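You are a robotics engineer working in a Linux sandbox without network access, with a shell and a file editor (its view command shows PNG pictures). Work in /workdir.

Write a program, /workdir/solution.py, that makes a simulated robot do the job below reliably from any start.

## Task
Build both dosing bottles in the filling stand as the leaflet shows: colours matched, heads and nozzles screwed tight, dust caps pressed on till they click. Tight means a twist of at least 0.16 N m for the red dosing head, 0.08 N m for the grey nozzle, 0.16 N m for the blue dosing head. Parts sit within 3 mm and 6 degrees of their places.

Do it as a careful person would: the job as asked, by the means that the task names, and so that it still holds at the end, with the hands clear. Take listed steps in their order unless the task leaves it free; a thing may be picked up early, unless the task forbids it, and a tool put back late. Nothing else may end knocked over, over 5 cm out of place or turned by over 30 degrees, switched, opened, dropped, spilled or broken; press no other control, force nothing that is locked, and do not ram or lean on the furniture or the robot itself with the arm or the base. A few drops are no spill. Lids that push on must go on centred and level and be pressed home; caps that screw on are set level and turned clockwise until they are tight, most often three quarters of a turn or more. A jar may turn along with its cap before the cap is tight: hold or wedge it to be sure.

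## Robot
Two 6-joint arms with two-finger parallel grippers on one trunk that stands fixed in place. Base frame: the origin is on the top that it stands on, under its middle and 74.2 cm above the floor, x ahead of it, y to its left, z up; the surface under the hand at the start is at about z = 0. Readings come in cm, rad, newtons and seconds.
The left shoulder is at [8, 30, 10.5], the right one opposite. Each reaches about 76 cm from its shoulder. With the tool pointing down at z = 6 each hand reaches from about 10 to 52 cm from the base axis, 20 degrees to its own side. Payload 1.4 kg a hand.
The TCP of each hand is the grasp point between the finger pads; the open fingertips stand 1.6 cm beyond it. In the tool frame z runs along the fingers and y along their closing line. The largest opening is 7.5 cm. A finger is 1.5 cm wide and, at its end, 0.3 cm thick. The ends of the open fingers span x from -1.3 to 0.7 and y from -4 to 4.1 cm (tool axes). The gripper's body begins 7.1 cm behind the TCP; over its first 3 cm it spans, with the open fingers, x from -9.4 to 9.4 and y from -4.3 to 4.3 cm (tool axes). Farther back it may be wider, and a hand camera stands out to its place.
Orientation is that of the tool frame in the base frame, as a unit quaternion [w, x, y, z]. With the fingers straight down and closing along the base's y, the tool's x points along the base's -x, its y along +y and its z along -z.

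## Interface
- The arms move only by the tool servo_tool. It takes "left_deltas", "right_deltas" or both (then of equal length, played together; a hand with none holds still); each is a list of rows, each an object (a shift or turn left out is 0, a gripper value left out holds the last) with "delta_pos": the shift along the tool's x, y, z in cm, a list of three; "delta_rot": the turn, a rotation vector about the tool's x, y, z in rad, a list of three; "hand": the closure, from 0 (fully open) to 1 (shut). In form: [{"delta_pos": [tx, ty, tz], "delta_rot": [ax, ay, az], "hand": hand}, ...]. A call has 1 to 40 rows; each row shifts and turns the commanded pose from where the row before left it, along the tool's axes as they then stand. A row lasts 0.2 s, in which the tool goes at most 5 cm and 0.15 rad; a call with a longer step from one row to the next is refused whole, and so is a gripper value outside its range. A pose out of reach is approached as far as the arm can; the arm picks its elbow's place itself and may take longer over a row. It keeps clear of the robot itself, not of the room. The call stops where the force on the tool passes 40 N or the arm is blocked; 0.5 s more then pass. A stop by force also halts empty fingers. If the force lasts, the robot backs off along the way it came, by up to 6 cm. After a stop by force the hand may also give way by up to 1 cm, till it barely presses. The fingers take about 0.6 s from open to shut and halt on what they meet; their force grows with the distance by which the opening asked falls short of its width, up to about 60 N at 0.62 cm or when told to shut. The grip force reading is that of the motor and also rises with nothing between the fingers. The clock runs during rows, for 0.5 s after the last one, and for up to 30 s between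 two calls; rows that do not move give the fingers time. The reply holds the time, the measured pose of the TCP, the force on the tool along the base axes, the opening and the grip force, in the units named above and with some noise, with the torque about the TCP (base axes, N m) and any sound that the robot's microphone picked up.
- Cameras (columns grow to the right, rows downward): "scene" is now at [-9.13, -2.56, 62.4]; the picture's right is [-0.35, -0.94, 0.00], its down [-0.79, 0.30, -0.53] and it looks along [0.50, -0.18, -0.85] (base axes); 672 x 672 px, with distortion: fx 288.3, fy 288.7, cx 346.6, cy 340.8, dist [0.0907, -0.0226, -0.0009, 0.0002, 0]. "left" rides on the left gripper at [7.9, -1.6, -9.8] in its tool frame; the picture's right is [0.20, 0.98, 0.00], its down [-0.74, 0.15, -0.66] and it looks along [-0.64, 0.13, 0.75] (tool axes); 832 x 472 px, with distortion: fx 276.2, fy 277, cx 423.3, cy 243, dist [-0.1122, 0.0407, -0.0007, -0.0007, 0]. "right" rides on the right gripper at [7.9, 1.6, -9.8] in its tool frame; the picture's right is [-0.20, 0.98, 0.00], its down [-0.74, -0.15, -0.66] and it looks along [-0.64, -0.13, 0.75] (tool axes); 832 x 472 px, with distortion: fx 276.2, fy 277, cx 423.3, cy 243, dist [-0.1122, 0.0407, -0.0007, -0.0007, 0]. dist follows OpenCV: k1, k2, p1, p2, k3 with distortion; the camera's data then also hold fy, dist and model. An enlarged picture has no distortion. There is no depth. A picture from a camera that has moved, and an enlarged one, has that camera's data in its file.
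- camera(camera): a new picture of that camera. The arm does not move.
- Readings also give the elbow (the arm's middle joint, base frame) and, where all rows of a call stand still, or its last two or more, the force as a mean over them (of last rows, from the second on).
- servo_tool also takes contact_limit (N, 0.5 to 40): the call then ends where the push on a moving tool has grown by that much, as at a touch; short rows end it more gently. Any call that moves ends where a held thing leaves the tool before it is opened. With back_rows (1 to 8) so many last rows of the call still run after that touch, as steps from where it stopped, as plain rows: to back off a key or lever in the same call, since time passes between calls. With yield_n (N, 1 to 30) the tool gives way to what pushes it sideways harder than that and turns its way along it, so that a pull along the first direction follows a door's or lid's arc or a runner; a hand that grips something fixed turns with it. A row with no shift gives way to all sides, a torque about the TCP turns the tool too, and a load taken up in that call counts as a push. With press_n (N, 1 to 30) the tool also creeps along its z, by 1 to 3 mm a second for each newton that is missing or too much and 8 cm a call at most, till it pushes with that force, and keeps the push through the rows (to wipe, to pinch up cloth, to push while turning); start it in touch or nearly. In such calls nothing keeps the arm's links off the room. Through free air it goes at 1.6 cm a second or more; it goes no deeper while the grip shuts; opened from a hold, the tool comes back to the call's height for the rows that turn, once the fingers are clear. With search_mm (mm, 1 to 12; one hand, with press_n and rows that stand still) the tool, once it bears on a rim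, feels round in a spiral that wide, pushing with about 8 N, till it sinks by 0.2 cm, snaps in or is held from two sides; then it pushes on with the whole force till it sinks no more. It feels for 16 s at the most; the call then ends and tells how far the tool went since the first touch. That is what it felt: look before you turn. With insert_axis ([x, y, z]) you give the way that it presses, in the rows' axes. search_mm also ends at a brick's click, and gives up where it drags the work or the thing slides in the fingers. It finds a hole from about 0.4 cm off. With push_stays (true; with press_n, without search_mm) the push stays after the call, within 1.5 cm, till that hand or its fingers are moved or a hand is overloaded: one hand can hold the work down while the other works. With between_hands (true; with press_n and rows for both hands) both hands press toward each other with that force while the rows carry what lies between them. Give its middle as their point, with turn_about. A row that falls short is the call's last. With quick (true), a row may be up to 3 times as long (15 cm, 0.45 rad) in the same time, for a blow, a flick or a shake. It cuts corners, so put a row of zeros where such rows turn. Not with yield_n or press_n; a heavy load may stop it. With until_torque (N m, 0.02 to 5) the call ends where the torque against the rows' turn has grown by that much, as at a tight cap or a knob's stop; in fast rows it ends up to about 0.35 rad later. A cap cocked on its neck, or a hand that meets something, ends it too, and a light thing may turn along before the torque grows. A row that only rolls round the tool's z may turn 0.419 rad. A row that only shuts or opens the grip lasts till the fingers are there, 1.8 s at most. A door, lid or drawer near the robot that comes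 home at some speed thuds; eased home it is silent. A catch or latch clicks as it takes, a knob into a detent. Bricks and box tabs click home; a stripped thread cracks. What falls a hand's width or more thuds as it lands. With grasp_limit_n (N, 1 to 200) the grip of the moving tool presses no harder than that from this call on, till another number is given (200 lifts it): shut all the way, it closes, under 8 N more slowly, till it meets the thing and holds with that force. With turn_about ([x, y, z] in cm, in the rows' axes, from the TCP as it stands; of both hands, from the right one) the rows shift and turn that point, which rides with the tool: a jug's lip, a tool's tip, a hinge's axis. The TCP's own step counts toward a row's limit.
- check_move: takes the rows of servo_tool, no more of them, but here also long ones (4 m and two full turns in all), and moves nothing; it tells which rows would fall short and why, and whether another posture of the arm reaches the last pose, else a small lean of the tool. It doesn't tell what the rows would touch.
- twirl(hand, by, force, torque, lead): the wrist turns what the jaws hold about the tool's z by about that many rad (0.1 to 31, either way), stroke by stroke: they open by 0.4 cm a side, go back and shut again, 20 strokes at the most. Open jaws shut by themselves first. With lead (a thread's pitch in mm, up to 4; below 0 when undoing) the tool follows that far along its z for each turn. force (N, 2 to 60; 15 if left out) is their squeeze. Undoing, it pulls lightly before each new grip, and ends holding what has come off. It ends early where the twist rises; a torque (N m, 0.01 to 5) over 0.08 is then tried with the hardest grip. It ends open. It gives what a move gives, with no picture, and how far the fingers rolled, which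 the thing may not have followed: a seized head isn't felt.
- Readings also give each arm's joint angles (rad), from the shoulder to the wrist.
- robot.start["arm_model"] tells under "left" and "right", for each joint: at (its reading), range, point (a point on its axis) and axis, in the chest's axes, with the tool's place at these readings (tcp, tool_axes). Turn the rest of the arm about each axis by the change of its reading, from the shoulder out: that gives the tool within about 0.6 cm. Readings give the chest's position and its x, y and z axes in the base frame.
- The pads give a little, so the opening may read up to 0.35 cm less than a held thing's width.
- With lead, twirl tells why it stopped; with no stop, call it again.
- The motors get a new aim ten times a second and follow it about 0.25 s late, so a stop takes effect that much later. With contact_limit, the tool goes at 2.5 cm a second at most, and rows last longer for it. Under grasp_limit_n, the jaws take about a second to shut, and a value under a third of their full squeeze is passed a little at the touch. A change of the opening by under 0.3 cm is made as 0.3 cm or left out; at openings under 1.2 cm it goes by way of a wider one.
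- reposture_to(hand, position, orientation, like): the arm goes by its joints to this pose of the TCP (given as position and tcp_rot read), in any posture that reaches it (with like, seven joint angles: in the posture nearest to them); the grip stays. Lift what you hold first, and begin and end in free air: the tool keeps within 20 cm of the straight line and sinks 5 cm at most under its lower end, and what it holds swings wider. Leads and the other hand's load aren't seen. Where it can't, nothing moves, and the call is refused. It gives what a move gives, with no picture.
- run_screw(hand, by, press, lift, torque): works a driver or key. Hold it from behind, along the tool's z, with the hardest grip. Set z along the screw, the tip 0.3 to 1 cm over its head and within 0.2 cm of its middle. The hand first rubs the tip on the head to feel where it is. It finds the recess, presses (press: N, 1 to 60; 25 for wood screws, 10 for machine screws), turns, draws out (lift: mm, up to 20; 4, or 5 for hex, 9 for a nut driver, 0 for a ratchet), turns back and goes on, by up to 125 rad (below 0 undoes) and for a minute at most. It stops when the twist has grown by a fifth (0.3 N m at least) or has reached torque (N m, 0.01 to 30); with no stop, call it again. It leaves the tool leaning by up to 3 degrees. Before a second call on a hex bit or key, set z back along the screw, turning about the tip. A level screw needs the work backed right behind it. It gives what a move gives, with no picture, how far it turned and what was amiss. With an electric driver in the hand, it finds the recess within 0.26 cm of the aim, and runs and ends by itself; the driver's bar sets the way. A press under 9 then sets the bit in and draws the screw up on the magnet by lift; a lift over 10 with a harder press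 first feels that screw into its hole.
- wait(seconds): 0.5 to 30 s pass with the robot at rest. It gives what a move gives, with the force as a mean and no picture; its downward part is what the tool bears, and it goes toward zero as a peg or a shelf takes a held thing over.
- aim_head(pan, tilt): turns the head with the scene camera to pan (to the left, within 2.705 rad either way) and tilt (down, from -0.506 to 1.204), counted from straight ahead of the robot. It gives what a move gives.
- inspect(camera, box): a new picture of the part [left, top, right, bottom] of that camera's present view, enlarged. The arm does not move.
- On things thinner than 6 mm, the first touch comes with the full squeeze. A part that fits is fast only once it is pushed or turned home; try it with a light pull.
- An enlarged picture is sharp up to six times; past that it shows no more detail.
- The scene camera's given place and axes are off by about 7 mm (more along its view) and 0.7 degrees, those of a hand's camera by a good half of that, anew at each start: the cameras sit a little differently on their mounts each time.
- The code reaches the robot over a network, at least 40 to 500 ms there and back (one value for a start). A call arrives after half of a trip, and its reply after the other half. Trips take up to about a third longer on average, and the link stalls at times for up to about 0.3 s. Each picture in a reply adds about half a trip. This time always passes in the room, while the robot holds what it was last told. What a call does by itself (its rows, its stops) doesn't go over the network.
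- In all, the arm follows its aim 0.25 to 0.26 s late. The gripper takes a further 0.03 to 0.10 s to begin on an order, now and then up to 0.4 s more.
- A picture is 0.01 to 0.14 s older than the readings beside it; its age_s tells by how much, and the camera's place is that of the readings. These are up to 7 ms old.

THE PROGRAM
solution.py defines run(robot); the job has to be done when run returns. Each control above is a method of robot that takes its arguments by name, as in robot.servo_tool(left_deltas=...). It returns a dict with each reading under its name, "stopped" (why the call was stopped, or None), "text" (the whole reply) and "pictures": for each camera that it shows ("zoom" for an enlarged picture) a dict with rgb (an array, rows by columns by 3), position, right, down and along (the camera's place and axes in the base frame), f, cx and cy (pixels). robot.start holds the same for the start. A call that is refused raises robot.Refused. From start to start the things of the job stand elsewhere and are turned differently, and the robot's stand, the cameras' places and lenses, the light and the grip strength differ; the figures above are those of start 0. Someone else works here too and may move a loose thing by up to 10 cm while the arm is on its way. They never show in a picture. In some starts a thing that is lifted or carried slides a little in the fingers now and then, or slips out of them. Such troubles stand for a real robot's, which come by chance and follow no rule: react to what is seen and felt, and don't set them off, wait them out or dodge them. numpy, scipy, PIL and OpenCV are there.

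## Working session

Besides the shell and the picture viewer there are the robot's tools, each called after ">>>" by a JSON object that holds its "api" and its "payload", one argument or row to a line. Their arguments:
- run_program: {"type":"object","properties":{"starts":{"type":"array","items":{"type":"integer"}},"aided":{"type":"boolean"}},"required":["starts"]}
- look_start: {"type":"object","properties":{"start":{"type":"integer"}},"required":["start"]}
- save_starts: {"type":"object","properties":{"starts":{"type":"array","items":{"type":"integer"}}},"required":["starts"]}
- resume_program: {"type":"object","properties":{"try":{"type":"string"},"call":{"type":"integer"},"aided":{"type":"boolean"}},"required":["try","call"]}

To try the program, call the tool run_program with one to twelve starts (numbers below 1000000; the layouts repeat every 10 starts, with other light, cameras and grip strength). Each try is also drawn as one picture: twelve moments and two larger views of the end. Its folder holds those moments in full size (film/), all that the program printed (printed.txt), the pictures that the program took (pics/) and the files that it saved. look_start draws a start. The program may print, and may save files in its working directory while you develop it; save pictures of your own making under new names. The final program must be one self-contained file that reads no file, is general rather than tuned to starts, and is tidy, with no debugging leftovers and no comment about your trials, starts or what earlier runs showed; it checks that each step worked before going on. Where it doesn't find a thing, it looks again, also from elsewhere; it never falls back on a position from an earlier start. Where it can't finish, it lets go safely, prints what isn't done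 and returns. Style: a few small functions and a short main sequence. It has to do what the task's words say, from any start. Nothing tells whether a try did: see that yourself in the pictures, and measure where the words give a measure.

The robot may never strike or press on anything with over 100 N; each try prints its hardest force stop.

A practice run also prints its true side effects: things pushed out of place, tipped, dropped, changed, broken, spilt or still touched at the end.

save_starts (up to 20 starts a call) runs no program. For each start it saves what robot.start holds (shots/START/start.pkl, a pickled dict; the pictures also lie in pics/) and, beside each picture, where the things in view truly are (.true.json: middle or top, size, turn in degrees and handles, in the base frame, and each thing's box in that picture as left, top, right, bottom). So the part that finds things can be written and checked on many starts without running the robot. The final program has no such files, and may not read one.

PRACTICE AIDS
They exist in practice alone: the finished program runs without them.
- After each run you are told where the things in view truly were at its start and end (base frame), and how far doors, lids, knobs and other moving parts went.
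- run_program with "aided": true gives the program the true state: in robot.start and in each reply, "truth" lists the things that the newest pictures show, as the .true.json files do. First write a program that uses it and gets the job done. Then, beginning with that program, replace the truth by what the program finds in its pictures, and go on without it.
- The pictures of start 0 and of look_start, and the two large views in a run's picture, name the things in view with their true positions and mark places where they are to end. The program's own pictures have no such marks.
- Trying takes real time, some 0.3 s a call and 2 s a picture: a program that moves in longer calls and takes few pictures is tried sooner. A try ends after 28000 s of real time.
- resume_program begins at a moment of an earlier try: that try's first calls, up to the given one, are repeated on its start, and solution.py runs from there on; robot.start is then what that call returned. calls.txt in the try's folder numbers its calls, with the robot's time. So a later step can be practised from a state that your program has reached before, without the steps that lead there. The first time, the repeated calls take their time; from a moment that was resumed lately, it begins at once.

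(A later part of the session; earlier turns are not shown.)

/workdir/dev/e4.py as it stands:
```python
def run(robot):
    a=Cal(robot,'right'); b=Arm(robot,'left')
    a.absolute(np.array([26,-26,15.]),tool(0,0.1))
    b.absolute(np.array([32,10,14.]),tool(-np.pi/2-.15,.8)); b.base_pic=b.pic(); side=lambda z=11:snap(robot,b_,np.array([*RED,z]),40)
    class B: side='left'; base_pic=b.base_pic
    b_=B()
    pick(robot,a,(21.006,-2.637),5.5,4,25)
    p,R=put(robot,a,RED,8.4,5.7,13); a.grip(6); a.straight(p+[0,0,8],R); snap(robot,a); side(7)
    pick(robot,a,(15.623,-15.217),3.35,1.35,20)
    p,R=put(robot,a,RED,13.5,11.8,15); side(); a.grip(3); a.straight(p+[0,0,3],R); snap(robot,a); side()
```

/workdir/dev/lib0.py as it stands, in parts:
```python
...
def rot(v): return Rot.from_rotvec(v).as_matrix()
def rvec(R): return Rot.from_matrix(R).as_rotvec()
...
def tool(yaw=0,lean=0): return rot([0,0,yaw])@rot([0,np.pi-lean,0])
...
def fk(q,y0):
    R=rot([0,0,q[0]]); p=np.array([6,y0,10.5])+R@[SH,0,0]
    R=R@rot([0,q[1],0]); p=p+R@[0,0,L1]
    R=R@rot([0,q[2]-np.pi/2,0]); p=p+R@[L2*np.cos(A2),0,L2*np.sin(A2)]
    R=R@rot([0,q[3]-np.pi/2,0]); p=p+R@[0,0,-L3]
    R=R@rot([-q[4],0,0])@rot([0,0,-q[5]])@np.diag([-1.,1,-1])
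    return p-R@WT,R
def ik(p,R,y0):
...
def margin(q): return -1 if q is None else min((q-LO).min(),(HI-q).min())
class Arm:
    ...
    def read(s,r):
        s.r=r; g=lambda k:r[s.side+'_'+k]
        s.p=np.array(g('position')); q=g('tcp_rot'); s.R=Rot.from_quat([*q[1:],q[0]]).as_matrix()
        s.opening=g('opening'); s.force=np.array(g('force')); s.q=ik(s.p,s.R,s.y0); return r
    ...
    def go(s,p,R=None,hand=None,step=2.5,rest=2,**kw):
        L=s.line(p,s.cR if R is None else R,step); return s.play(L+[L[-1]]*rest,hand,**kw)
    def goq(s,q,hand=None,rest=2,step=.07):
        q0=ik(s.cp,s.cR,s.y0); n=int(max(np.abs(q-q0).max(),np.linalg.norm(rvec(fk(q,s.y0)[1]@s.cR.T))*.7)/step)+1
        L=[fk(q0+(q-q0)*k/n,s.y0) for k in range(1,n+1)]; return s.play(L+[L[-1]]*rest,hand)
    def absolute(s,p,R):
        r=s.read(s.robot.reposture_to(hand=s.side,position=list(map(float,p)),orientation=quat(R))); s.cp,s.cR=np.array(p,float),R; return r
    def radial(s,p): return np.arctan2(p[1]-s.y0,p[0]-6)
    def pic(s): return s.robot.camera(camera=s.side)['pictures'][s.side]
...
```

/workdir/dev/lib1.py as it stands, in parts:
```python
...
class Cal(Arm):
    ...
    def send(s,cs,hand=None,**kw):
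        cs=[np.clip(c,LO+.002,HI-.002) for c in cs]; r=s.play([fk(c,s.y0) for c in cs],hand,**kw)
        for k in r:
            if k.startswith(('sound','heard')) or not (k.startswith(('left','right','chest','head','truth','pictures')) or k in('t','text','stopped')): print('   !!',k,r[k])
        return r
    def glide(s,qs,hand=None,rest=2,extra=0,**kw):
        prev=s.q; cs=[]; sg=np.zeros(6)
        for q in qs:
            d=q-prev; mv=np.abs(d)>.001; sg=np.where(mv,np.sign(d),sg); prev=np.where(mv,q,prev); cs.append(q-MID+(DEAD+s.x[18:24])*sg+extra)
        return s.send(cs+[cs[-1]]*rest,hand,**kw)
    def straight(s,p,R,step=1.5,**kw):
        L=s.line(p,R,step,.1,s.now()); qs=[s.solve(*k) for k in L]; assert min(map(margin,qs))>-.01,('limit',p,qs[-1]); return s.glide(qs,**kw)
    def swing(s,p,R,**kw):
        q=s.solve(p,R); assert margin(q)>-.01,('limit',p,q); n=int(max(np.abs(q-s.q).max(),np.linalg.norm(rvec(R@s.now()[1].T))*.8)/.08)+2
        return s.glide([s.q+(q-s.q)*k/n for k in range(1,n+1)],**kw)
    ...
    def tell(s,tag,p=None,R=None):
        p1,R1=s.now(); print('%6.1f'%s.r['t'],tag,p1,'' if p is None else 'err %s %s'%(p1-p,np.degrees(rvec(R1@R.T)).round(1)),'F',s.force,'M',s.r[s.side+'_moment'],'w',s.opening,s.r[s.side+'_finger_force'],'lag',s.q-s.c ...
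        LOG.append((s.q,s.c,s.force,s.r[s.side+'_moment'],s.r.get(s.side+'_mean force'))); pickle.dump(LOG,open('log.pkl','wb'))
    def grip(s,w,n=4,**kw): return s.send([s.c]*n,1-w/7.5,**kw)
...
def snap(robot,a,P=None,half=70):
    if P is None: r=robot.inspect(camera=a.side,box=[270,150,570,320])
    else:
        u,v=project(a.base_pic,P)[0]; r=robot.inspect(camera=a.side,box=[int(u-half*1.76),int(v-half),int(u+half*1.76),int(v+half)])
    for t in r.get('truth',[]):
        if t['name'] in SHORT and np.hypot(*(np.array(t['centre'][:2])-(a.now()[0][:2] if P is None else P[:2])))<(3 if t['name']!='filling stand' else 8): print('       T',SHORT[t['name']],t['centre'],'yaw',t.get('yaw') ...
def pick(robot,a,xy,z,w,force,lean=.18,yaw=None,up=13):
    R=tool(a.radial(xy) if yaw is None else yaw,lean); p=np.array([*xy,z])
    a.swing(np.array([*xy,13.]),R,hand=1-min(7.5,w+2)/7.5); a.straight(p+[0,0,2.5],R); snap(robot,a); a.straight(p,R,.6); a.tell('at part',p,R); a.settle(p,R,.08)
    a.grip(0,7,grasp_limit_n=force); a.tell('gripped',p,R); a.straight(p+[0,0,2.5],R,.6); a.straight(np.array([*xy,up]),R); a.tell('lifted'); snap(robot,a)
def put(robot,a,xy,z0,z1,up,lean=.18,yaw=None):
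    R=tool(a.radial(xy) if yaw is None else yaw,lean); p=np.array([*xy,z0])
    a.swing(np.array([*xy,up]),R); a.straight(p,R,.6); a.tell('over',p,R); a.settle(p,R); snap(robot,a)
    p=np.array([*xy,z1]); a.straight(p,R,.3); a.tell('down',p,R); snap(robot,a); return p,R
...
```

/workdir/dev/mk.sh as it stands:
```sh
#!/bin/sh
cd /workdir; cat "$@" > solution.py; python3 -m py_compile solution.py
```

```bash
cd /workdir; cat > dev/e5.py <<'E'
def lag(a,tag):
    print('%6.1f'%a.r['t'],tag,'cart',a.p-a.cp,rvec(a.R@a.cR.T),'joint',a.q-a.c,'F',a.force,a.r['stopped'])
    t=[l for l in a.r['text'].split('\n') if not l.startswith(('t:','left','right','chest','head'))]
    if t: print('    ',t)
def wig(a,tag):
    p,R=a.cp.copy(),a.cR.copy()
    lag(a,tag)
    a.go(p+[0,0,-2],R); lag(a,'  dn'); a.go(p,R); lag(a,'  up')
def run(robot):
    a=Cal(robot,'right'); b=Arm(robot,'left')
    a.absolute(np.array([26,-26,15.]),tool(0,0.1)); wig(a,'abs')
    b.absolute(np.array([32,10,14.]),tool(-np.pi/2-.15,.8)); a.go(a.cp); wig(a,'other')
    a.go(a.cp,hand=.2); wig(a,'hand')
    xy=(21.006,-2.637); R=tool(a.radial(xy),.18)
    a.swing(np.array([*xy,13.]),R); wig(a,'swing')
    a.straight(np.array([*xy,11.]),R); wig(a,'straight')
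    a.swing(np.array([28,-26,13.]),tool(0,.18)); wig(a,'swing back')
    a.absolute(np.array([28,-26,13.]),tool(0,0.18)); wig(a,'abs')
    a.go([28,-26,3]); lag(a,'low')
    for z in (2,1.5,1,.5,0,-.5,-1):
        a.go([28,-26,z]); lag(a,'press %g'%z); a.go(a.cp); lag(a,'    again')
    a.go([28,-26,13]); wig(a,'after press')
E
dev/mk.sh dev/lib0.py dev/lib1.py dev/e5.py
```

```text
(no output)
```

>>> {"api": "run_program", "payload": {
  "starts": [3]
}}

```text
start 3: the program ran to its end; ended at 55 s after 40 calls; force stops 0; side effects: none; picture: runs/009_start3/film.png
truly, at the start (base frame, cm): filling stand middle [21.6, -38.4, 1.4], turned -122.0 degrees; iron oxide bottle middle [21.0, -2.6, 5.0], turned -84.0 degrees; pin guide middle [15.6, -15.2, 1.5], turned -84.0 degrees; dosing pin middle [21.8, -8.6, 3.0], turned -84.0 degrees; hanger collar middle [14.5, -3.3, 0.8], turned -84.0 degrees; cobalt oxide bottle middle [19.0, -75.0, 5.0], turned -103.0 degrees; pin guide middle [15.2, -61.8, 1.5], turned -103.0 degrees; dosing pin middle [20.5, -69.2, 3.0], turned -103.0 degrees; hanger collar middle [12.6, -73.5, 0.8], turned -103.0 degrees; red dosing head middle [22.8, -20.6, 3.1], turned 96.0 degrees; grey nozzle middle [16.2, -21.2, 1.7], turned 96.0 degrees; red dust cap middle [15.0, -9.3, 2.5], turned 96.0 degrees; blue dosing head middle [23.0, -57.4, 3.1], turned 77.0 degrees; grey nozzle middle [16.5, -55.9, 1.7], turned 77.0 degrees; blue dust cap middle [13.9, -67.7, 2.5], turned 77.0 degrees; dosing bottle leaflet middle [44.6, -28.7, 13.3], turned -90.0 degrees
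truly, at the end (base frame, cm): filling stand middle [21.6, -38.4, 1.4], turned -122.0 degrees; iron oxide bottle middle [24.9, -8.3, 3.0], turned -125.0 degrees; pin guide middle [15.6, -15.2, 1.5], turned -84.0 degrees; dosing pin middle [21.7, -8.7, 3.0], turned -84.0 degrees; hanger collar middle [14.5, -3.3, 0.8], turned -84.0 degrees; cobalt oxide bottle middle [19.0, -75.0, 5.0], turned -103.0 degrees; pin guide middle [15.2, -61.8, 1.5], turned -103.0 degrees; dosing pin middle [20.5, -69.2, 3.0], turned -103.0 degrees; hanger collar middle [12.6, -73.5, 0.8], turned -103.0 degrees; red dosing head middle [22.8, -20.6, 3.1], turned 96.0 degrees; grey nozzle middle [16.2, -21.2, 1.7], turned 96.0 degrees; red dust cap middle [15.0, -9.3, 2.5], turned 96.0 degrees; blue dosing head middle [23.0, -57.4, 3.1], turned 77.0 degrees; grey nozzle middle [16.5, -55.9, 1.7], turned 77.0 degrees; blue dust cap middle [13.9, -67.7, 2.5], turned 77.0 degrees; towel middle [32.5, 18.2, 1.7], its own corners [[28.6, 10.9, 0.1], [24.9, 20.5, 0.1], [29.6, 32.8, 0.1], [45.9, 15.1, 0.1]], 34% lying open
3] F [-0.3 -0.1 -1.7] None
  33.4 low cart [ 0.14 -0.31  0.42] [-0.012 -0.01   0.001] joint [-0.004 -0.011 -0.008  0.011  0.013 -0.007] F [ 0.2 -0.7  0.9] None
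  34.6 press 2 cart [ 0.2  -0.32  0.46] [-0.012 -0.01   0.001] joint [-0.005 -0.01  -0.011  0.013  0.012 -0.008] F [0.1 0.6 0.4] None
  35.9     again cart [ 0.19 -0.32  0.45] [-0.012 -0.01   0.001] joint [-0.005 -0.011 -0.01   0.012  0.012 -0.008] F [0.7 0.2 1.1] None
  37.1 press 1.5 cart [ 0.25 -0.3   0.58] [-0.01  -0.014  0.001] joint [-0.005 -0.015 -0.012  0.014  0.011 -0.008] F [-0.3 -0.7  1.1] None
  38.3     again cart [ 0.24 -0.3   0.56] [-0.01  -0.014  0.001] joint [-0.005 -0.015 -0.011  0.013  0.011 -0.008] F [ 0.3 -0.3  0.8] None
  39.5 press 1 cart [ 0.24 -0.24  0.64] [-0.01  -0.012  0.003] joint [-0.003 -0.015 -0.015  0.019  0.011 -0.008] F [-0.3  0.5  1.7] None
  40.8     again cart [ 0.23 -0.24  0.63] [-0.01  -0.012  0.003] joint [-0.003 -0.015 -0.014  0.019  0.011 -0.008] F [ 0.6 -0.2  0.4] None
  42.0 press 0.5 cart [ 0.29 -0.22  1.08] [-0.01  -0.014  0.003] joint [-0.002 -0.024 -0.026  0.038  0.011 -0.007] F [-0.6  0.2  9.3] None
  43.2     again cart [ 0.29 -0.22  1.08] [-0.01  -0.014  0.003] joint [-0.002 -0.024 -0.026  0.038  0.011 -0.007] F [ 0.  -0.6  9.8] None
  44.5 press 0 cart [ 0.29 -0.22  1.56] [-0.01  -0.014  0.003] joint [-0.002 -0.034 -0.039  0.06   0.011 -0.007] F [-1.2  0.3 13.7] None
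  45.7     again cart [ 0.29 -0.22  1.56] [-0.012 -0.014  0.003] joint [-0.001 -0.034 -0.039  0.06   0.014 -0.006] F [-1.5 -0.3 15.1] None
  46.9 press -0.5 cart [ 0.28 -0.29  2.04] [-0.012 -0.014 -0.001] joint [-0.004 -0.046 -0.05   0.083  0.013 -0.005] F [-2.2  0.3 19.8] None
  48.1     again cart [ 0.27 -0.25  2.03] [-0.012 -0.014  0.001] joint [-0.002 -0.046 -0.049  0.083  0.014 -0.005] F [-2.1  0.8 20.9] None
  49.4 press -1 cart [ 0.28 -0.27  2.52] [-0.012 -0.014  0.001] joint [-0.003 -0.057 -0.061  0.106  0.013 -0.006] F [-3.9  1.5 25.3] None
  50.6     again cart [ 0.28 -0.27  2.52] [-0.012 -0.014  0.001] joint [-0.003 -0.057 -0.061  0.106  0.013 -0.006] F [-3.   0.8 25.1] None
  52.8 after press cart [-0.11 -0.31 -0.85] [-0.016  0.016  0.005] joint [-0.002  0.01   0.025 -0.018  0.012 -0.009] F [-1.2 -0.9 -0.7] None
  54.0   dn cart [-0.03 -0.3  -0.01] [-0.016  0.012  0.005] joint [-0.002  0.01  -0.008  0.012  0.013 -0.009] F [0.6 0.3 0.1] None
  55.4   up cart [-0.05 -0.31 -0.88] [-0.016  0.014  0.005] joint [-0.002  0.011  0.026 -0.021  0.013 -0.009] F [-0.4 -1.1 -1.3] None
```

```bash
cd /workdir; cut -c1-220 runs/009_start3/printed.txt | head -30
```

```text
   1.0 abs cart [0.6  0.2  0.56] [ 0.019 -0.032  0.027] joint [-0.003 -0.005 -0.02  -0.01  -0.016 -0.028] F [-0.5  0.2  0.2] None
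   2.2   dn cart [-0.04  0.08  0.37] [0.009 0.002 0.01 ] joint [-0.002  0.    -0.015  0.015 -0.011 -0.012] F [ 1.3 -0.6  1. ] None
   3.4   up cart [-0.12  0.04 -0.41] [ 0.009 -0.     0.01 ] joint [-0.003 -0.007  0.022 -0.017 -0.011 -0.013] F [-0.7 -0.8 -1.7] None
   5.9 other cart [-0.11  0.04 -0.39] [ 0.009 -0.     0.01 ] joint [-0.003 -0.007  0.021 -0.016 -0.011 -0.013] F [-1.8  0.2 -1.9] None
   7.2   dn cart [-0.13  0.05  0.4 ] [0.007 0.004 0.01 ] joint [-0.002 -0.001 -0.014  0.018 -0.009 -0.011] F [ 0.7 -1.1  0.5] None
   8.4   up cart [-0.26  0.   -0.52] [0.008 0.008 0.008] joint [-0.004 -0.006  0.026 -0.014 -0.01  -0.011] F [-0.7 -0.1 -1.1] None
   9.8 hand cart [-0.27 -0.05 -0.5 ] [0.008 0.008 0.006] joint [-0.006 -0.006  0.026 -0.013 -0.01  -0.011] F [-0.8  0.5 -0.9] None
  11.0   dn cart [-0.09  0.02  0.34] [0.01  0.004 0.006] joint [-0.005 -0.001 -0.013  0.015 -0.011 -0.011] F [ 0.8 -0.7  0.8] None
  12.2   up cart [-0.1   0.03 -0.3 ] [ 0.01  -0.     0.008] joint [-0.004 -0.006  0.017 -0.013 -0.011 -0.011] F [-2.1 -0.2 -1.4] None
  15.9 swing cart [-0.193 -0.868 -0.193] [-0.015  0.009 -0.018] joint [-0.009 -0.017  0.028  0.006  0.001  0.009] F [-1.2 -1.2 -1.1] None
  17.1   dn cart [ 0.167 -0.128  0.707] [ 0.013 -0.005 -0.017] joint [-0.008 -0.014 -0.011  0.012 -0.001  0.009] F [0.2 0.4 2.3] None
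  18.3   up cart [ 0.097 -0.318 -0.273] [ 0.007 -0.004 -0.017] joint [-0.008 -0.017  0.031 -0.022  0.001  0.009] F [-0.6 -1.6 -0.3] None
  19.8 straight cart [-0.413  0.207  0.618] [0.018 0.003 0.021] joint [ 0.009 -0.016 -0.006  0.008 -0.013 -0.01 ] F [0.1 0.2 0.3] None
  21.0   dn cart [-0.373  0.287  0.918] [ 0.023 -0.001  0.018] joint [ 0.01  -0.021 -0.012  0.013 -0.012 -0.007] F [-0.1  0.3  0.7] None
  22.2   up cart [-0.523 -0.093 -0.342] [0.007 0.01  0.017] joint [ 0.007 -0.013  0.029 -0.016 -0.013 -0.008] F [-1.6 -0.4 -1.6] None
  25.6 swing back cart [0.831 0.275 0.028] [ 0.014 -0.016  0.024] joint [-0.     0.015 -0.015 -0.02  -0.015 -0.023] F [1.6 0.2 0.4] None
  26.9   dn cart [0.081 0.185 0.228] [0.009 0.01  0.015] joint [ 0.001  0.011 -0.018  0.014 -0.012 -0.013] F [2.4 0.4 1.4] None
  28.1   up cart [-0.019  0.155 -0.752] [0.009 0.016 0.015] joint [ 0.     0.013  0.02  -0.019 -0.013 -0.014] F [ 0.1  0.1 -1.3] None
  28.9 abs cart [-0.48 -0.46 -0.43] [-0.023  0.038  0.01 ] joint [-0.003  0.017  0.004  0.02   0.014 -0.016] F [ 0.1 -0.2 -0.8] None
  30.2   dn cart [-0.06 -0.34  0.19] [-0.015  0.012  0.009] joint [-0.004  0.008 -0.014  0.019  0.01  -0.015] F [1.3 0.4 1.2] None
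  31.4   up cart [-0.05 -0.34 -0.67] [-0.015  0.012  0.007] joint [-0.004  0.008  0.02  -0.015  0.01  -0.013] F [-0.3 -0.1 -1.7] None
  33.4 low cart [ 0.14 -0.31  0.42] [-0.012 -0.01   0.001] joint [-0.004 -0.011 -0.008  0.011  0.013 -0.007] F [ 0.2 -0.7  0.9] None
  34.6 press 2 cart [ 0.2  -0.32  0.46] [-0.012 -0.01   0.001] joint [-0.005 -0.01  -0.011  0.013  0.012 -0.008] F [0.1 0.6 0.4] None
  35.9     again cart [ 0.19 -0.32  0.45] [-0.012 -0.01   0.001] joint [-0.005 -0.011 -0.01   0.012  0.012 -0.008] F [0.7 0.2 1.1] None
  37.1 press 1.5 cart [ 0.25 -0.3   0.58] [-0.01  -0.014  0.001] joint [-0.005 -0.015 -0.012  0.014  0.011 -0.008] F [-0.3 -0.7  1.1] None
  38.3     again cart [ 0.24 -0.3   0.56] [-0.01  -0.014  0.001] joint [-0.005 -0.015 -0.011  0.013  0.011 -0.008] F [ 0.3 -0.3  0.8] None
  39.5 press 1 cart [ 0.24 -0.24  0.64] [-0.01  -0.012  0.003] joint [-0.003 -0.015 -0.015  0.019  0.011 -0.008] F [-0.3  0.5  1.7] None
  40.8     again cart [ 0.23 -0.24  0.63] [-0.01  -0.012  0.003] joint [-0.003 -0.015 -0.014  0.019  0.011 -0.008] F [ 0.6 -0.2  0.4] None
  42.0 press 0.5 cart [ 0.29 -0.22  1.08] [-0.01  -0.014  0.003] joint [-0.002 -0.024 -0.026  0.038  0.011 -0.007] F [-0.6  0.2  9.3] None
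  43.2     again cart [ 0.29 -0.22  1.08] [-0.01  -0.014  0.003] joint [-0.002 -0.024 -0.026  0.038  0.011 -0.007] F [ 0.  -0.6  9.8] None
```

```bash
cd /workdir; cat dev/lib0.py dev/lib1.py dev/e4.py | diff - runs/008_start3/solution.py; cat runs/009_start3/calls.txt | head -30; cat runs/007_start3/printed.txt | head
```

```text
1 1.0 s reposture_to
2 2.2 s servo_tool
3 3.4 s servo_tool
4 4.7 s reposture_to
5 5.9 s servo_tool
6 7.2 s servo_tool
7 8.4 s servo_tool
8 9.8 s servo_tool
9 11.0 s servo_tool
10 12.2 s servo_tool
11 15.9 s servo_tool
12 17.1 s servo_tool
13 18.3 s servo_tool
14 19.8 s servo_tool
15 21.0 s servo_tool
16 22.2 s servo_tool
17 25.6 s servo_tool
18 26.9 s servo_tool
19 28.1 s servo_tool
20 28.9 s reposture_to
21 30.2 s servo_tool
22 31.4 s servo_tool
23 33.4 s servo_tool
24 34.6 s servo_tool
25 35.9 s servo_tool
26 37.1 s servo_tool
27 38.3 s servo_tool
28 39.5 s servo_tool
29 40.8 s servo_tool
30 42.0 s servo_tool
Traceback (most recent call last):
  File "solution.py", line 146, in run
    pick(robot,a,(21.006,-2.637),5.5,4,25)
    ~~~~^^^^^^^^^^^^^^^^^^^^^^^^^^^^^^^^^^
  File "solution.py", line 133, in pick
    a.swing(np.array([*xy,13.]),R,hand=1-min(7.5,w+2)/7.5); a.straight(p+[0,0,2.5],R); snap(robot,a); a.straight(p,R,.6); a.tell('at part',p,R); a.settle(p,R,.08)
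```

```bash
cd /workdir; cat > dev/e5.py <<'E'
class Spy:
    def __init__(s,r): s._r=r; s.start=r.start
    def __getattr__(s,k):
        f=getattr(s._r,k)
        def g(**kw):
            r=f(**kw)
            if k=='servo_tool':
                rows=kw.get('right_deltas'); print('  call',len(rows),'rows t',r['t'],r['stopped'],[l for l in r['text'].split('\n') if not l.startswith(('t:','left','right','chest','head'))], 'sum',np.sum([x['delta_pos'] for x in rows],0),r['right_position'])
            return r
        return g
def run(robot):
    robot=Spy(robot)
    a=Cal(robot,'right'); b=Arm(robot,'left')
    a.absolute(np.array([26,-26,15.]),tool(0,0.1))
    b.absolute(np.array([32,10,14.]),tool(-np.pi/2-.15,.8)); b.base_pic=b.pic()
    xy=(21.006,-2.637); R=tool(a.radial(xy),.18); p=np.array([*xy,5.5])
    a.swing(np.array([*xy,13.]),R,hand=.2); a.tell('swing')
    a.straight(p+[0,0,2.5],R); a.tell('s1'); snap(robot,a); a.straight(p,R,.6); a.tell('at part',p,R)
E
dev/mk.sh dev/lib0.py dev/lib1.py dev/e5.py
```

```text
(no output)
```

>>> {"api": "run_program", "payload": {
  "starts": [3],
  "aided": true
}}

```text
start 3: the program ran to its end; ended at 10 s after 7 calls; force stops 0; side effects: none; picture: runs/010_start3/film.png
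truly, at the start (base frame, cm): filling stand middle [21.6, -38.4, 1.4], turned -122.0 degrees; iron oxide bottle middle [21.0, -2.6, 5.0], turned -84.0 degrees; pin guide middle [15.6, -15.2, 1.5], turned -84.0 degrees; dosing pin middle [21.8, -8.6, 3.0], turned -84.0 degrees; hanger collar middle [14.5, -3.3, 0.8], turned -84.0 degrees; cobalt oxide bottle middle [19.0, -75.0, 5.0], turned -103.0 degrees; pin guide middle [15.2, -61.8, 1.5], turned -103.0 degrees; dosing pin middle [20.5, -69.2, 3.0], turned -103.0 degrees; hanger collar middle [12.6, -73.5, 0.8], turned -103.0 degrees; red dosing head middle [22.8, -20.6, 3.1], turned 96.0 degrees; grey nozzle middle [16.2, -21.2, 1.7], turned 96.0 degrees; red dust cap middle [15.0, -9.3, 2.5], turned 96.0 degrees; blue dosing head middle [23.0, -57.4, 3.1], turned 77.0 degrees; grey nozzle middle [16.5, -55.9, 1.7], turned 77.0 degrees; blue dust cap middle [13.9, -67.7, 2.5], turned 77.0 degrees; dosing bottle leaflet middle [44.6, -28.7, 13.3], turned -90.0 degrees
truly, at the end (base frame, cm): filling stand middle [21.6, -38.4, 1.4], turned -122.0 degrees; iron oxide bottle middle [21.0, -2.6, 5.0], turned -84.0 degrees; pin guide middle [15.6, -15.2, 1.5], turned -84.0 degrees; dosing pin middle [21.8, -8.6, 3.0], turned -84.0 degrees; hanger collar middle [14.5, -3.3, 0.8], turned -84.0 degrees; cobalt oxide bottle middle [19.0, -75.0, 5.0], turned -103.0 degrees; pin guide middle [15.2, -61.8, 1.5], turned -103.0 degrees; dosing pin middle [20.5, -69.2, 3.0], turned -103.0 degrees; hanger collar middle [12.6, -73.5, 0.8], turned -103.0 degrees; red dosing head middle [22.8, -20.6, 3.1], turned 96.0 degrees; grey nozzle middle [16.2, -21.2, 1.7], turned 96.0 degrees; red dust cap middle [15.0, -9.3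, 2.5], turned 96.0 degrees; blue dosing head middle [23.0, -57.4, 3.1], turned 77.0 degrees; grey nozzle middle [16.5, -55.9, 1.7], turned 77.0 degrees; blue dust cap middle [13.9, -67.7, 2.5], turned 77.0 degrees; grey head tray middle [18.7, -11.9, 1.0], turned -84.0 degrees
  call 15 rows t 6.1 None [] sum [-9.86  23.741  2.998] [21.56, -2.9, 13.22]
   6.1 swing [20.515 -2.356 13.112]  F [-0.4 -1.2 -1.4] M [0.01, 0.01, -0.04] w 6.01 0.0 lag [ 0.003 -0.02   0.03   0.009 -0.013  0.021]
  call 6 rows t 7.5 None [] sum [ 2.029 -0.028  5.792] [21.67, -3.08, 9.25]
   7.5 s1 [20.702 -2.565  9.173]  F [-0.5 -0.6  0.7] M [0.0, -0.02, -0.01] w 6.01 0.0 lag [ 0.016 -0.026 -0.047  0.054  0.012  0.019]
       T bottle [21.0, -2.6, 5.0] yaw -84.0 tilt 0 [0.4, 9.6]
  call 9 rows t 10.1 None [] sum [ 0.42  -0.349  2.471] [21.81, -3.08, 7.1]
  10.1 at part [20.798 -2.553  7.023] err [-0.208  0.084  1.523] [ 0.3 -0.2  0.1] F [0.  0.3 0.8] M [-0.01, 0.02, 0.01] w 6.01 0.1 lag [ 0.014 -0.033 -0.052  0.064 -0.01   0.017]
```

```bash
cd /workdir; sed -i "s/\[l for l in r\['text'\].split('\\\\n') if not l.startswith(('t:','left','right','chest','head'))\]/r['text'],list(r)/" dev/e5.py; grep -n "call" dev/e5.py; dev/mk.sh dev/lib0.py dev/lib1.py dev/e5.py
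```

```text
8:                rows=kw.get('right_deltas'); print('  call',len(rows),'rows t',r['t'],r['stopped'],r['text'],list(r), 'sum',np.sum([x['delta_pos'] for x in rows],0),r['right_position'])
```

>>> {"api": "run_program", "payload": {
  "starts": [3],
  "aided": true
}}

```text
start 3: the program ran to its end; ended at 9 s after 7 calls; force stops 0; side effects: none; picture: runs/011_start3/film.png
truly, at the start (base frame, cm): filling stand middle [21.6, -38.4, 1.4], turned -122.0 degrees; iron oxide bottle middle [21.0, -2.6, 5.0], turned -84.0 degrees; pin guide middle [15.6, -15.2, 1.5], turned -84.0 degrees; dosing pin middle [21.8, -8.6, 3.0], turned -84.0 degrees; hanger collar middle [14.5, -3.3, 0.8], turned -84.0 degrees; cobalt oxide bottle middle [19.0, -75.0, 5.0], turned -103.0 degrees; pin guide middle [15.2, -61.8, 1.5], turned -103.0 degrees; dosing pin middle [20.5, -69.2, 3.0], turned -103.0 degrees; hanger collar middle [12.6, -73.5, 0.8], turned -103.0 degrees; red dosing head middle [22.8, -20.6, 3.1], turned 96.0 degrees; grey nozzle middle [16.2, -21.2, 1.7], turned 96.0 degrees; red dust cap middle [15.0, -9.3, 2.5], turned 96.0 degrees; blue dosing head middle [23.0, -57.4, 3.1], turned 77.0 degrees; grey nozzle middle [16.5, -55.9, 1.7], turned 77.0 degrees; blue dust cap middle [13.9, -67.7, 2.5], turned 77.0 degrees; dosing bottle leaflet middle [44.6, -28.7, 13.3], turned -90.0 degrees
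truly, at the end (base frame, cm): filling stand middle [21.6, -38.4, 1.4], turned -122.0 degrees; iron oxide bottle middle [21.0, -2.6, 5.0], turned -84.0 degrees; pin guide middle [15.6, -15.2, 1.5], turned -84.0 degrees; dosing pin middle [21.8, -8.6, 3.0], turned -84.0 degrees; hanger collar middle [14.5, -3.3, 0.8], turned -84.0 degrees; cobalt oxide bottle middle [19.0, -75.0, 5.0], turned -103.0 degrees; pin guide middle [15.2, -61.8, 1.5], turned -103.0 degrees; dosing pin middle [20.5, -69.2, 3.0], turned -103.0 degrees; hanger collar middle [12.6, -73.5, 0.8], turned -103.0 degrees; red dosing head middle [22.8, -20.6, 3.1], turned 96.0 degrees; grey nozzle middle [16.2, -21.2, 1.7], turned 96.0 degrees; red dust cap middle [15.0, -9.3, 2.5], turned 96.0 degrees; blue dosing head middle [23.0, -57.4, 3.1], turned 77.0 degrees; grey nozzle middle [16.5, -55.9, 1.7], turned 77.0 degrees; blue dust cap middle [13.9, -67.7, 2.5], turned 77.0 degrees; grey head tray middle [18.7, -11.9, 1.0], turned -84.0 degrees
ition: [0.01, -0.01, 10.5]
chest axes: [[1.0, 0.0, 0.0], [0.0, 1.0, 0.0], [0.0, 0.0, 1.0]]
head pan, tilt: [-0.602, 0.93] ['stopped', 'text', 't', 'left_position', 'left_tcp_rot', 'left_force', 'left_moment', 'left_opening', 'left_finger_force', 'left_joint angles', 'left_elbow', 'right_position', 'right_tcp_rot', 'right_force', 'right_moment', 'right_opening', 'right_finger_force', 'right_joint angles', 'right_elbow', 'right hand out of reach, approached as far as the arm can', "right joints allow a turn about the tool's z of", 'chest position', 'chest axes', 'head pan, tilt', 'truth', 'pictures'] sum [ 2.023 -0.027  5.794] [21.68, -3.07, 9.29]
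   7.5 s1 [20.712 -2.555  9.213]  F [-0.5 -0.6  0.7] M [0.0, -0.02, -0.01] w 6.01 0.0 lag [ 0.016 -0.025 -0.049  0.056  0.012  0.016]
       T bottle [21.0, -2.6, 5.0] yaw -84.0 tilt 0 [0.4, 9.6]
  call 9 rows t 8.7 None t: 8.7
left_position: [32.05, 10.31, 13.86]
left_tcp_rot: [0.243, 0.694, 0.612, -0.291]
left_force: [0.9, -0.4, 0.0]
left_moment: [0.02, 0.03, 0.03]
left_opening: 7.49
left_finger_force: 0.1
left_joint angles: [0.389, 0.031, 0.0, 1.815, 1.068, 0.819, -1.218]
left_elbow: [8.6, 28.89, 36.89]
right_position: [21.46, -2.86, 9.28]
right_tcp_rot: [0.068, -0.53, 0.845, 0.034]
right_force: [-0.4, -0.2, -0.5]
right_moment: [0.03, 0.01, 0.01]
right_opening: 6.01
right_finger_force: 0.2
right_joint angles: [1.065, 0.185, 0.0, 1.737, 1.068, 1.578, -0.058]
right_elbow: [9.29, -24.0, 36.5]
right hand out of reach, approached as far as the arm can: row 2 (row 2: the arm would meet the other arm; short by 0.3 cm and 0.0 rad)
right joints allow a turn about the tool's z of: [2.094, -2.094]
chest position: [0.01, -0.01, 10.5]
chest axes: [[1.0, 0.0, 0.0], [0.0, 1.0, 0.0], [0.0, 0.0, 1.0]]
head pan, tilt: [-0.602, 0.93] ['stopped', 'text', 't', 'left_position', 'left_tcp_rot', 'left_force', 'left_moment', 'left_opening', 'left_finger_force', 'left_joint angles', 'left_elbow', 'right_position', 'right_tcp_rot', 'right_force', 'right_moment', 'right_opening', 'right_finger_force', 'right_joint angles', 'right_elbow', 'right hand out of reach, approached as far as the arm can', "right joints allow a turn about the tool's z of", 'chest position', 'chest axes', 'head pan, tilt', 'truth', 'pictures'] sum [ 0.42 -0.35  2.47] [21.46, -2.86, 9.28]
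   8.7 at part [20.418 -2.311  9.198] err [-0.588  0.326  3.698] [ 0.3 -0.1  0.8] F [-0.4 -0.2 -0.5] M [0.03, 0.01, 0.01] w 6.01 0.2 lag [ 0.027 -0.045 -0.126  0.15  -0.012  0.017]
```

```bash
cd /workdir
python3 - <<'E'
s=open('dev/lib1.py').read()
old=s[s.index("        for k in r:\n"):s.index("        return r\n    def glide")]
new='''        s.extra(r)
'''
s=s.replace(old,new)
s=s.replace("    def glide(",'''    def extra(s,r):
        for k in r:
            if not (k.startswith(('left_','right_','chest','head','truth','pictures')) or k in('t','text','stopped')): print('   !!',k,r[k])
        if any('out of reach' in k for k in r) or r['stopped']:
            s.cp,s.cR=s.p.copy(),s.R.copy(); s.lost=True
    lost=False
    def glide(''',1)
open('dev/lib1.py','w').write(s)
E
cat > dev/e4.py <<'E'
RED=np.array([21.577,-38.369])+rot([0,0,-2.128])[:2,:2]@[-5.58,0]
def run(robot):
    a=Cal(robot,'right'); b=Arm(robot,'left')
    a.absolute(np.array([26,-26,15.]),tool(0,0.1))
    b.absolute(np.array([40,19,14.]),tool(-np.pi/2-.25,.7)); b.base_pic=b.pic(); side=lambda z=11:snap(robot,b_,np.array([*RED,z]),40)
    class B: side='left'; base_pic=b.base_pic
    b_=B()
    pick(robot,a,(21.006,-2.637),5.5,4,25)
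    p,R=put(robot,a,RED,8.4,5.7,13); a.grip(6); a.straight(p+[0,0,8],R); snap(robot,a); side(7)
    pick(robot,a,(15.623,-15.217),3.35,1.35,20)
    p,R=put(robot,a,RED,13.5,11.8,15); side(); a.grip(3); a.straight(p+[0,0,3],R); snap(robot,a); side()
E
dev/mk.sh dev/lib0.py dev/lib1.py dev/e4.py
```

```text
(no output)
```

>>> {"api": "run_program", "payload": {
  "starts": [3],
  "aided": true
}}

```text
start 3: the program ran to its end; ended at 83 s after 58 calls; force stops 0; side effects: dh bottle0 is still touched; picture: runs/012_start3/film.png
truly, at the start (base frame, cm): filling stand middle [21.6, -38.4, 1.4], turned -122.0 degrees; iron oxide bottle middle [21.0, -2.6, 5.0], turned -84.0 degrees; pin guide middle [15.6, -15.2, 1.5], turned -84.0 degrees; dosing pin middle [21.8, -8.6, 3.0], turned -84.0 degrees; hanger collar middle [14.5, -3.3, 0.8], turned -84.0 degrees; cobalt oxide bottle middle [19.0, -75.0, 5.0], turned -103.0 degrees; pin guide middle [15.2, -61.8, 1.5], turned -103.0 degrees; dosing pin middle [20.5, -69.2, 3.0], turned -103.0 degrees; hanger collar middle [12.6, -73.5, 0.8], turned -103.0 degrees; red dosing head middle [22.8, -20.6, 3.1], turned 96.0 degrees; grey nozzle middle [16.2, -21.2, 1.7], turned 96.0 degrees; red dust cap middle [15.0, -9.3, 2.5], turned 96.0 degrees; blue dosing head middle [23.0, -57.4, 3.1], turned 77.0 degrees; grey nozzle middle [16.5, -55.9, 1.7], turned 77.0 degrees; blue dust cap middle [13.9, -67.7, 2.5], turned 77.0 degrees; dosing bottle leaflet middle [44.6, -28.7, 13.3], turned -90.0 degrees
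truly, at the end (base frame, cm): filling stand middle [21.6, -38.4, 1.4], turned -122.0 degrees; iron oxide bottle middle [24.8, -33.7, 8.3], turned -157.0 degrees; pin guide middle [15.6, -15.2, 1.5], turned -84.0 degrees; dosing pin middle [21.8, -8.6, 3.0], turned -84.0 degrees; hanger collar middle [14.5, -3.3, 0.8], turned -84.0 degrees; cobalt oxide bottle middle [19.0, -75.0, 5.0], turned -103.0 degrees; pin guide middle [15.2, -61.8, 1.5], turned -103.0 degrees; dosing pin middle [20.5, -69.2, 3.0], turned -103.0 degrees; hanger collar middle [12.6, -73.5, 0.8], turned -103.0 degrees; red dosing head middle [22.8, -20.6, 3.1], turned 96.0 degrees; grey nozzle middle [16.2, -21.2, 1.7], turned 96.0 degrees; red dust cap middle [15.0, -9.3, 2.5], turned 96.0 degrees; blue dosing head middle [23.0, -57.4, 3.1], turned 77.0 degrees; grey nozzle middle [16.5, -55.9, 1.7], turned 77.0 degrees; blue dust cap middle [13.9, -67.7, 2.5], turned 77.0 degrees; towel middle [32.5, 18.2, 1.7], its own corners [[28.6, 10.9, 0.1], [24.9, 20.5, 0.1], [29.6, 32.8, 0.1], [45.9, 15.1, 0.1]], 34% lying open
1 lag [0. 0. 0. 0. 0. 0.]
   !! right joints allow a turn about the tool's z of [2.269, -2.094]
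  57.6 gripped [ 15.478 -15.378   4.652] err [-0.145 -0.161  1.302] [-0.6  0.6  0.3] F [ 0.5 -2.1  0.2] M [0.0, -0.01, 0.01] w 0.04 0.1 lag [ 0.002  0.008  0.001  0.     0.    -0.002]
   !! right joints allow a turn about the tool's z of [2.269, -2.094]
   !! right joints allow a turn about the tool's z of [2.443, -2.094]
  61.5 lifted [ 15.803 -15.192  12.494]  F [-0.5  0.5 -0.7] M [0.05, 0.03, 0.0] w 0.04 0.0 lag [-0.003  0.031  0.037 -0.03  -0.024  0.004]
       T guide [15.6, -15.2, 1.5] yaw -84.0 tilt 0 [0.4, 2.6]
   !! right joints allow a turn about the tool's z of [2.269, -2.269]
   !! right joints allow a turn about the tool's z of [2.269, -2.269]
  67.1 over [ 24.266 -33.673  12.778] err [-0.262 -0.04  -0.722] [-0.5  1.2 -0.2] F [ 1.6 -0.1  0.8] M [-0.01, 0.06, -0.01] w 0.04 0.1 lag [0.013 0.02  0.01  0.001 0.025 0.019]
   !! right joints allow a turn about the tool's z of [2.269, -2.094]
   !! right joints allow a turn about the tool's z of [2.269, -2.094]
   !! right joints allow a turn about the tool's z of [2.269, -2.269]
   !! right joints allow a turn about the tool's z of [2.269, -2.269]
   !! right joints allow a turn about the tool's z of [2.269, -2.269]
  72.2 settled 4 [ 24.387 -33.797  13.059] err [-0.141 -0.164 -0.441] [-0.6  0.8  0.1] F [-0.2  0.8 -1.6] M [0.0, -0.02, 0.01] w 0.04 0.1 lag [ 0.01   0.02   0.044 -0.029  0.022  0.01 ]
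       T stand [21.6, -38.4, 1.4] yaw -122.0 tilt 0 [0.0, 2.8]
       T bottle [24.5, -33.7, 5.4] yaw -157.0 tilt 0 [0.8, 10.0]
   !! right joints allow a turn about the tool's z of [2.269, -2.269]
  74.4 down [ 24.286 -33.483  11.226] err [-0.242  0.15  -0.574] [-0.3  1.2 -0.2] F [ 0.7 -0.6  1.1] M [-0.01, 0.03, 0.04] w 0.04 0.0 lag [0.02  0.022 0.003 0.006 0.023 0.   ]
       T stand [21.6, -38.4, 1.4] yaw -122.0 tilt 0 [0.0, 2.8]
       T bottle [24.5, -33.7, 5.4] yaw -157.0 tilt 0 [0.8, 10.0]
       T stand [21.6, -38.4, 1.4] yaw -122.0 tilt 0 [0.0, 2.8]
       T bottle [24.5, -33.7, 5.4] yaw -157.0 tilt 0 [0.8, 10.0]
   !! right joints allow a turn about the tool's z of [2.269, -2.269]
   !! right joints allow a turn about the tool's z of [2.269, -2.094]
       T stand [21.6, -38.4, 1.4] yaw -122.0 tilt 0 [0.0, 2.8]
       T bottle [24.8, -33.7, 8.3] yaw -157.0 tilt 0 [3.7, 12.9]
       T stand [21.6, -38.4, 1.4] yaw -122.0 tilt 0 [0.0, 2.8]
       T bottle [24.8, -33.7, 8.3] yaw -157.0 tilt 0 [3.7, 12.9]
```

```bash
cd /workdir; grep -v "allow a turn" runs/012_start3/printed.txt | cut -c1-260 | head -40
```

```text
       T bottle [21.0, -2.6, 5.0] yaw -84.0 tilt 0 [0.4, 9.6]
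  10.3 at part [20.968 -2.667  5.655] err [-0.038 -0.03   0.155] [ 0.1 -0.1 -0.2] F [0.4 0.6 1.2] M [-0.04, 0.01, -0.01] w 6.01 0.0 lag [ 0.008 -0.019 -0.015  0.016  0.013 -0.008]
  15.4 settled 4 [21.002 -2.75   5.447] err [-0.004 -0.113 -0.053] [ 0.   0.5 -0.4] F [-0.3 -0.5  0.6] M [0.01, -0.03, 0.01] w 6.01 0.0 lag [ 0.004 -0.014 -0.015  0.016  0.012 -0.009]
  18.4 gripped [20.975 -2.697  5.377] err [-0.031 -0.06  -0.123] [ 0.1  0.5 -0.3] F [ 0.  -0.2  4.1] M [-0.03, -0.01, 0.02] w 3.89 25.0 lag [ 0.004 -0.013 -0.013  0.012  0.01  -0.01 ]
  22.3 lifted [21.106 -2.613 12.605]  F [-0.2 -0.1 -3. ] M [0.05, -0.03, 0.01] w 3.89 24.8 lag [ 0.005  0.026  0.03  -0.021 -0.015 -0.011]
       T bottle [21.1, -2.6, 12.2] yaw -84.0 tilt 1 [7.6, 16.8]
  29.5 over [ 24.423 -33.737   8.165] err [-0.105 -0.104 -0.235] [ 0.1  0.7 -0.1] F [ 0.5  1.1 -1.3] M [-0.03, 0.01, -0.02] w 3.89 25.2 lag [ 0.004 -0.004 -0.012  0.012  0.013  0.009]
  34.6 settled 4 [ 24.48  -33.696   8.478] err [-0.047 -0.063  0.078] [0.4 0.9 0.1] F [-1.2  0.4 -1.9] M [-0.03, 0.03, -0.04] w 3.89 25.3 lag [ 0.003 -0.     0.019  0.013  0.014  0.005]
       T stand [21.6, -38.4, 1.4] yaw -122.0 tilt 0 [0.0, 2.8]
       T bottle [24.6, -33.7, 7.7] yaw -157.0 tilt 1 [3.1, 12.3]
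  37.9 down [ 24.456 -33.542   6.184] err [-0.072  0.091  0.484] [ 0.1  0.8 -0.1] F [ 0.7 -1.2 10.2] M [0.07, -0.07, 0.01] w 3.89 24.8 lag [-0.005 -0.008 -0.038  0.044 -0.01  -0.006]
       T stand [21.6, -38.4, 1.4] yaw -122.0 tilt 0 [0.0, 2.8]
       T bottle [24.5, -33.6, 5.4] yaw -157.0 tilt 1 [0.8, 10.0]
       T stand [21.6, -38.4, 1.4] yaw -122.0 tilt 0 [0.0, 2.8]
       T bottle [24.5, -33.7, 5.4] yaw -157.0 tilt 0 [0.8, 10.0]
       T stand [21.6, -38.4, 1.4] yaw -122.0 tilt 0 [0.0, 2.8]
       T bottle [24.5, -33.7, 5.4] yaw -157.0 tilt 0 [0.8, 10.0]
       T guide [15.6, -15.2, 1.5] yaw -84.0 tilt 0 [0.4, 2.6]
   !! right hand out of reach, approached as far as the arm can row 3 (row 3: the arm would meet the robot's body; short by 0.7 cm and 0.035 rad)
  49.9 at part [ 15.564 -15.336   4.844] err [-0.059 -0.119  1.494] [-0.1  0.4  0. ] F [ 0.6 -0.4  1.5] M [-0.01, 0.01, 0.02] w 3.53 0.0 lag [0. 0. 0. 0. 0. 0.]
   !! right hand out of reach, approached as far as the arm can row 1 (row 1: the arm would meet the robot's body; short by 1.7 cm and 0.017 rad)
   !! right hand out of reach, approached as far as the arm can row 1 (row 1: the arm would meet the robot's body; short by 1.8 cm and 0.017 rad)
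   !! right hand out of reach, approached as far as the arm can row 1 (row 1: the arm would meet the robot's body; short by 1.8 cm and 0.017 rad)
   !! right hand out of reach, approached as far as the arm can row 1 (row 1: the arm would meet the robot's body; short by 1.7 cm and 0.017 rad)
   !! right hand out of reach, approached as far as the arm can row 1 (row 1: the arm would meet the robot's body; short by 1.7 cm and 0.017 rad)
  54.1 settled 4 [ 15.554 -15.347   4.804] err [-0.069 -0.13   1.454] [-0.1  0.4  0. ] F [ 0.8 -0.4  1.8] M [-0.04, -0.02, 0.01] w 3.53 0.1 lag [0. 0. 0. 0. 0. 0.]
  57.6 gripped [ 15.478 -15.378   4.652] err [-0.145 -0.161  1.302] [-0.6  0.6  0.3] F [ 0.5 -2.1  0.2] M [0.0, -0.01, 0.01] w 0.04 0.1 lag [ 0.002  0.008  0.001  0.     0.    -0.002]
  61.5 lifted [ 15.803 -15.192  12.494]  F [-0.5  0.5 -0.7] M [0.05, 0.03, 0.0] w 0.04 0.0 lag [-0.003  0.031  0.037 -0.03  -0.024  0.004]
       T guide [15.6, -15.2, 1.5] yaw -84.0 tilt 0 [0.4, 2.6]
  67.1 over [ 24.266 -33.673  12.778] err [-0.262 -0.04  -0.722] [-0.5  1.2 -0.2] F [ 1.6 -0.1  0.8] M [-0.01, 0.06, -0.01] w 0.04 0.1 lag [0.013 0.02  0.01  0.001 0.025 0.019]
  72.2 settled 4 [ 24.387 -33.797  13.059] err [-0.141 -0.164 -0.441] [-0.6  0.8  0.1] F [-0.2  0.8 -1.6] M [0.0, -0.02, 0.01] w 0.04 0.1 lag [ 0.01   0.02   0.044 -0.029  0.022  0.01 ]
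       T stand [21.6, -38.4, 1.4] yaw -122.0 tilt 0 [0.0, 2.8]
       T bottle [24.5, -33.7, 5.4] yaw -157.0 tilt 0 [0.8, 10.0]
  74.4 down [ 24.286 -33.483  11.226] err [-0.242  0.15  -0.574] [-0.3  1.2 -0.2] F [ 0.7 -0.6  1.1] M [-0.01, 0.03, 0.04] w 0.04 0.0 lag [0.02  0.022 0.003 0.006 0.023 0.   ]
       T stand [21.6, -38.4, 1.4] yaw -122.0 tilt 0 [0.0, 2.8]
       T bottle [24.5, -33.7, 5.4] yaw -157.0 tilt 0 [0.8, 10.0]
       T stand [21.6, -38.4, 1.4] yaw -122.0 tilt 0 [0.0, 2.8]
       T bottle [24.5, -33.7, 5.4] yaw -157.0 tilt 0 [0.8, 10.0]
       T stand [21.6, -38.4, 1.4] yaw -122.0 tilt 0 [0.0, 2.8]
       T bottle [24.8, -33.7, 8.3] yaw -157.0 tilt 0 [3.7, 12.9]
```

```bash
cd /workdir; python3 - <<'E'
s=open('dev/lib1.py').read()
s=s.replace("""if not (k.startswith(('left_','right_','chest','head','truth','pictures')) or k in('t','text','stopped')):""","""if not (k.startswith(('left_','right_','chest','head','truth','pictures')) or k in('t','text','stopped') or 'allow a turn' in k):""")
s=s.replace("    lost=False\n","""    lost=False
    def check(s,qs):
        keep=s.cp,s.cR; rows=s.rows([fk(q,s.y0) for q in qs]); s.cp,s.cR=keep
        return s.robot.check_move(**{s.side+'_deltas':rows})
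""")
open('dev/lib1.py','w').write(s)
E
cat > dev/e6.py <<'E'
def run(robot):
    a=Cal(robot,'right'); b=Arm(robot,'left')
    b.absolute(np.array([20,55,14.]),tool(1,.1))
    a.absolute(np.array([26,-26,15.]),tool(0,0.1)); first=True
    for az in (1.0,0,-1.2):
      a.goq(ik(np.array([6+24*np.cos(az),-30+24*np.sin(az),16]),tool(az,.1),-30))
      for z in (2.5,5):
        for lean in (0,.18):
          for roll in (0,.8,-.8,1.5,-1.5,2.0,-2.0):
            R=tool(az+roll,lean); P=lambda r,z:np.array([6+r*np.cos(az),-30+r*np.sin(az),z])
            q0=ik(P(26,z),R,-30)
            if margin(q0)<0: print(az,z,lean,roll,'start beyond limit',q0); continue
            keep=a.cp,a.cR; L=[fk(a.c+(q0-a.c)*t,-30) for t in (.25,.5,.75,1)]+[(P(r,z),R) for r in range(25,6,-1)]; rows=a.rows(L); a.cp,a.cR=keep
            r=robot.check_move(right_deltas=rows)
            if first: print(r['text']); first=False
            print(az,z,lean,roll,[str(r[k])[:150] for k in r if 'short' in k])
E
dev/mk.sh dev/lib0.py dev/lib1.py dev/e6.py
```

```text
(no output)
```

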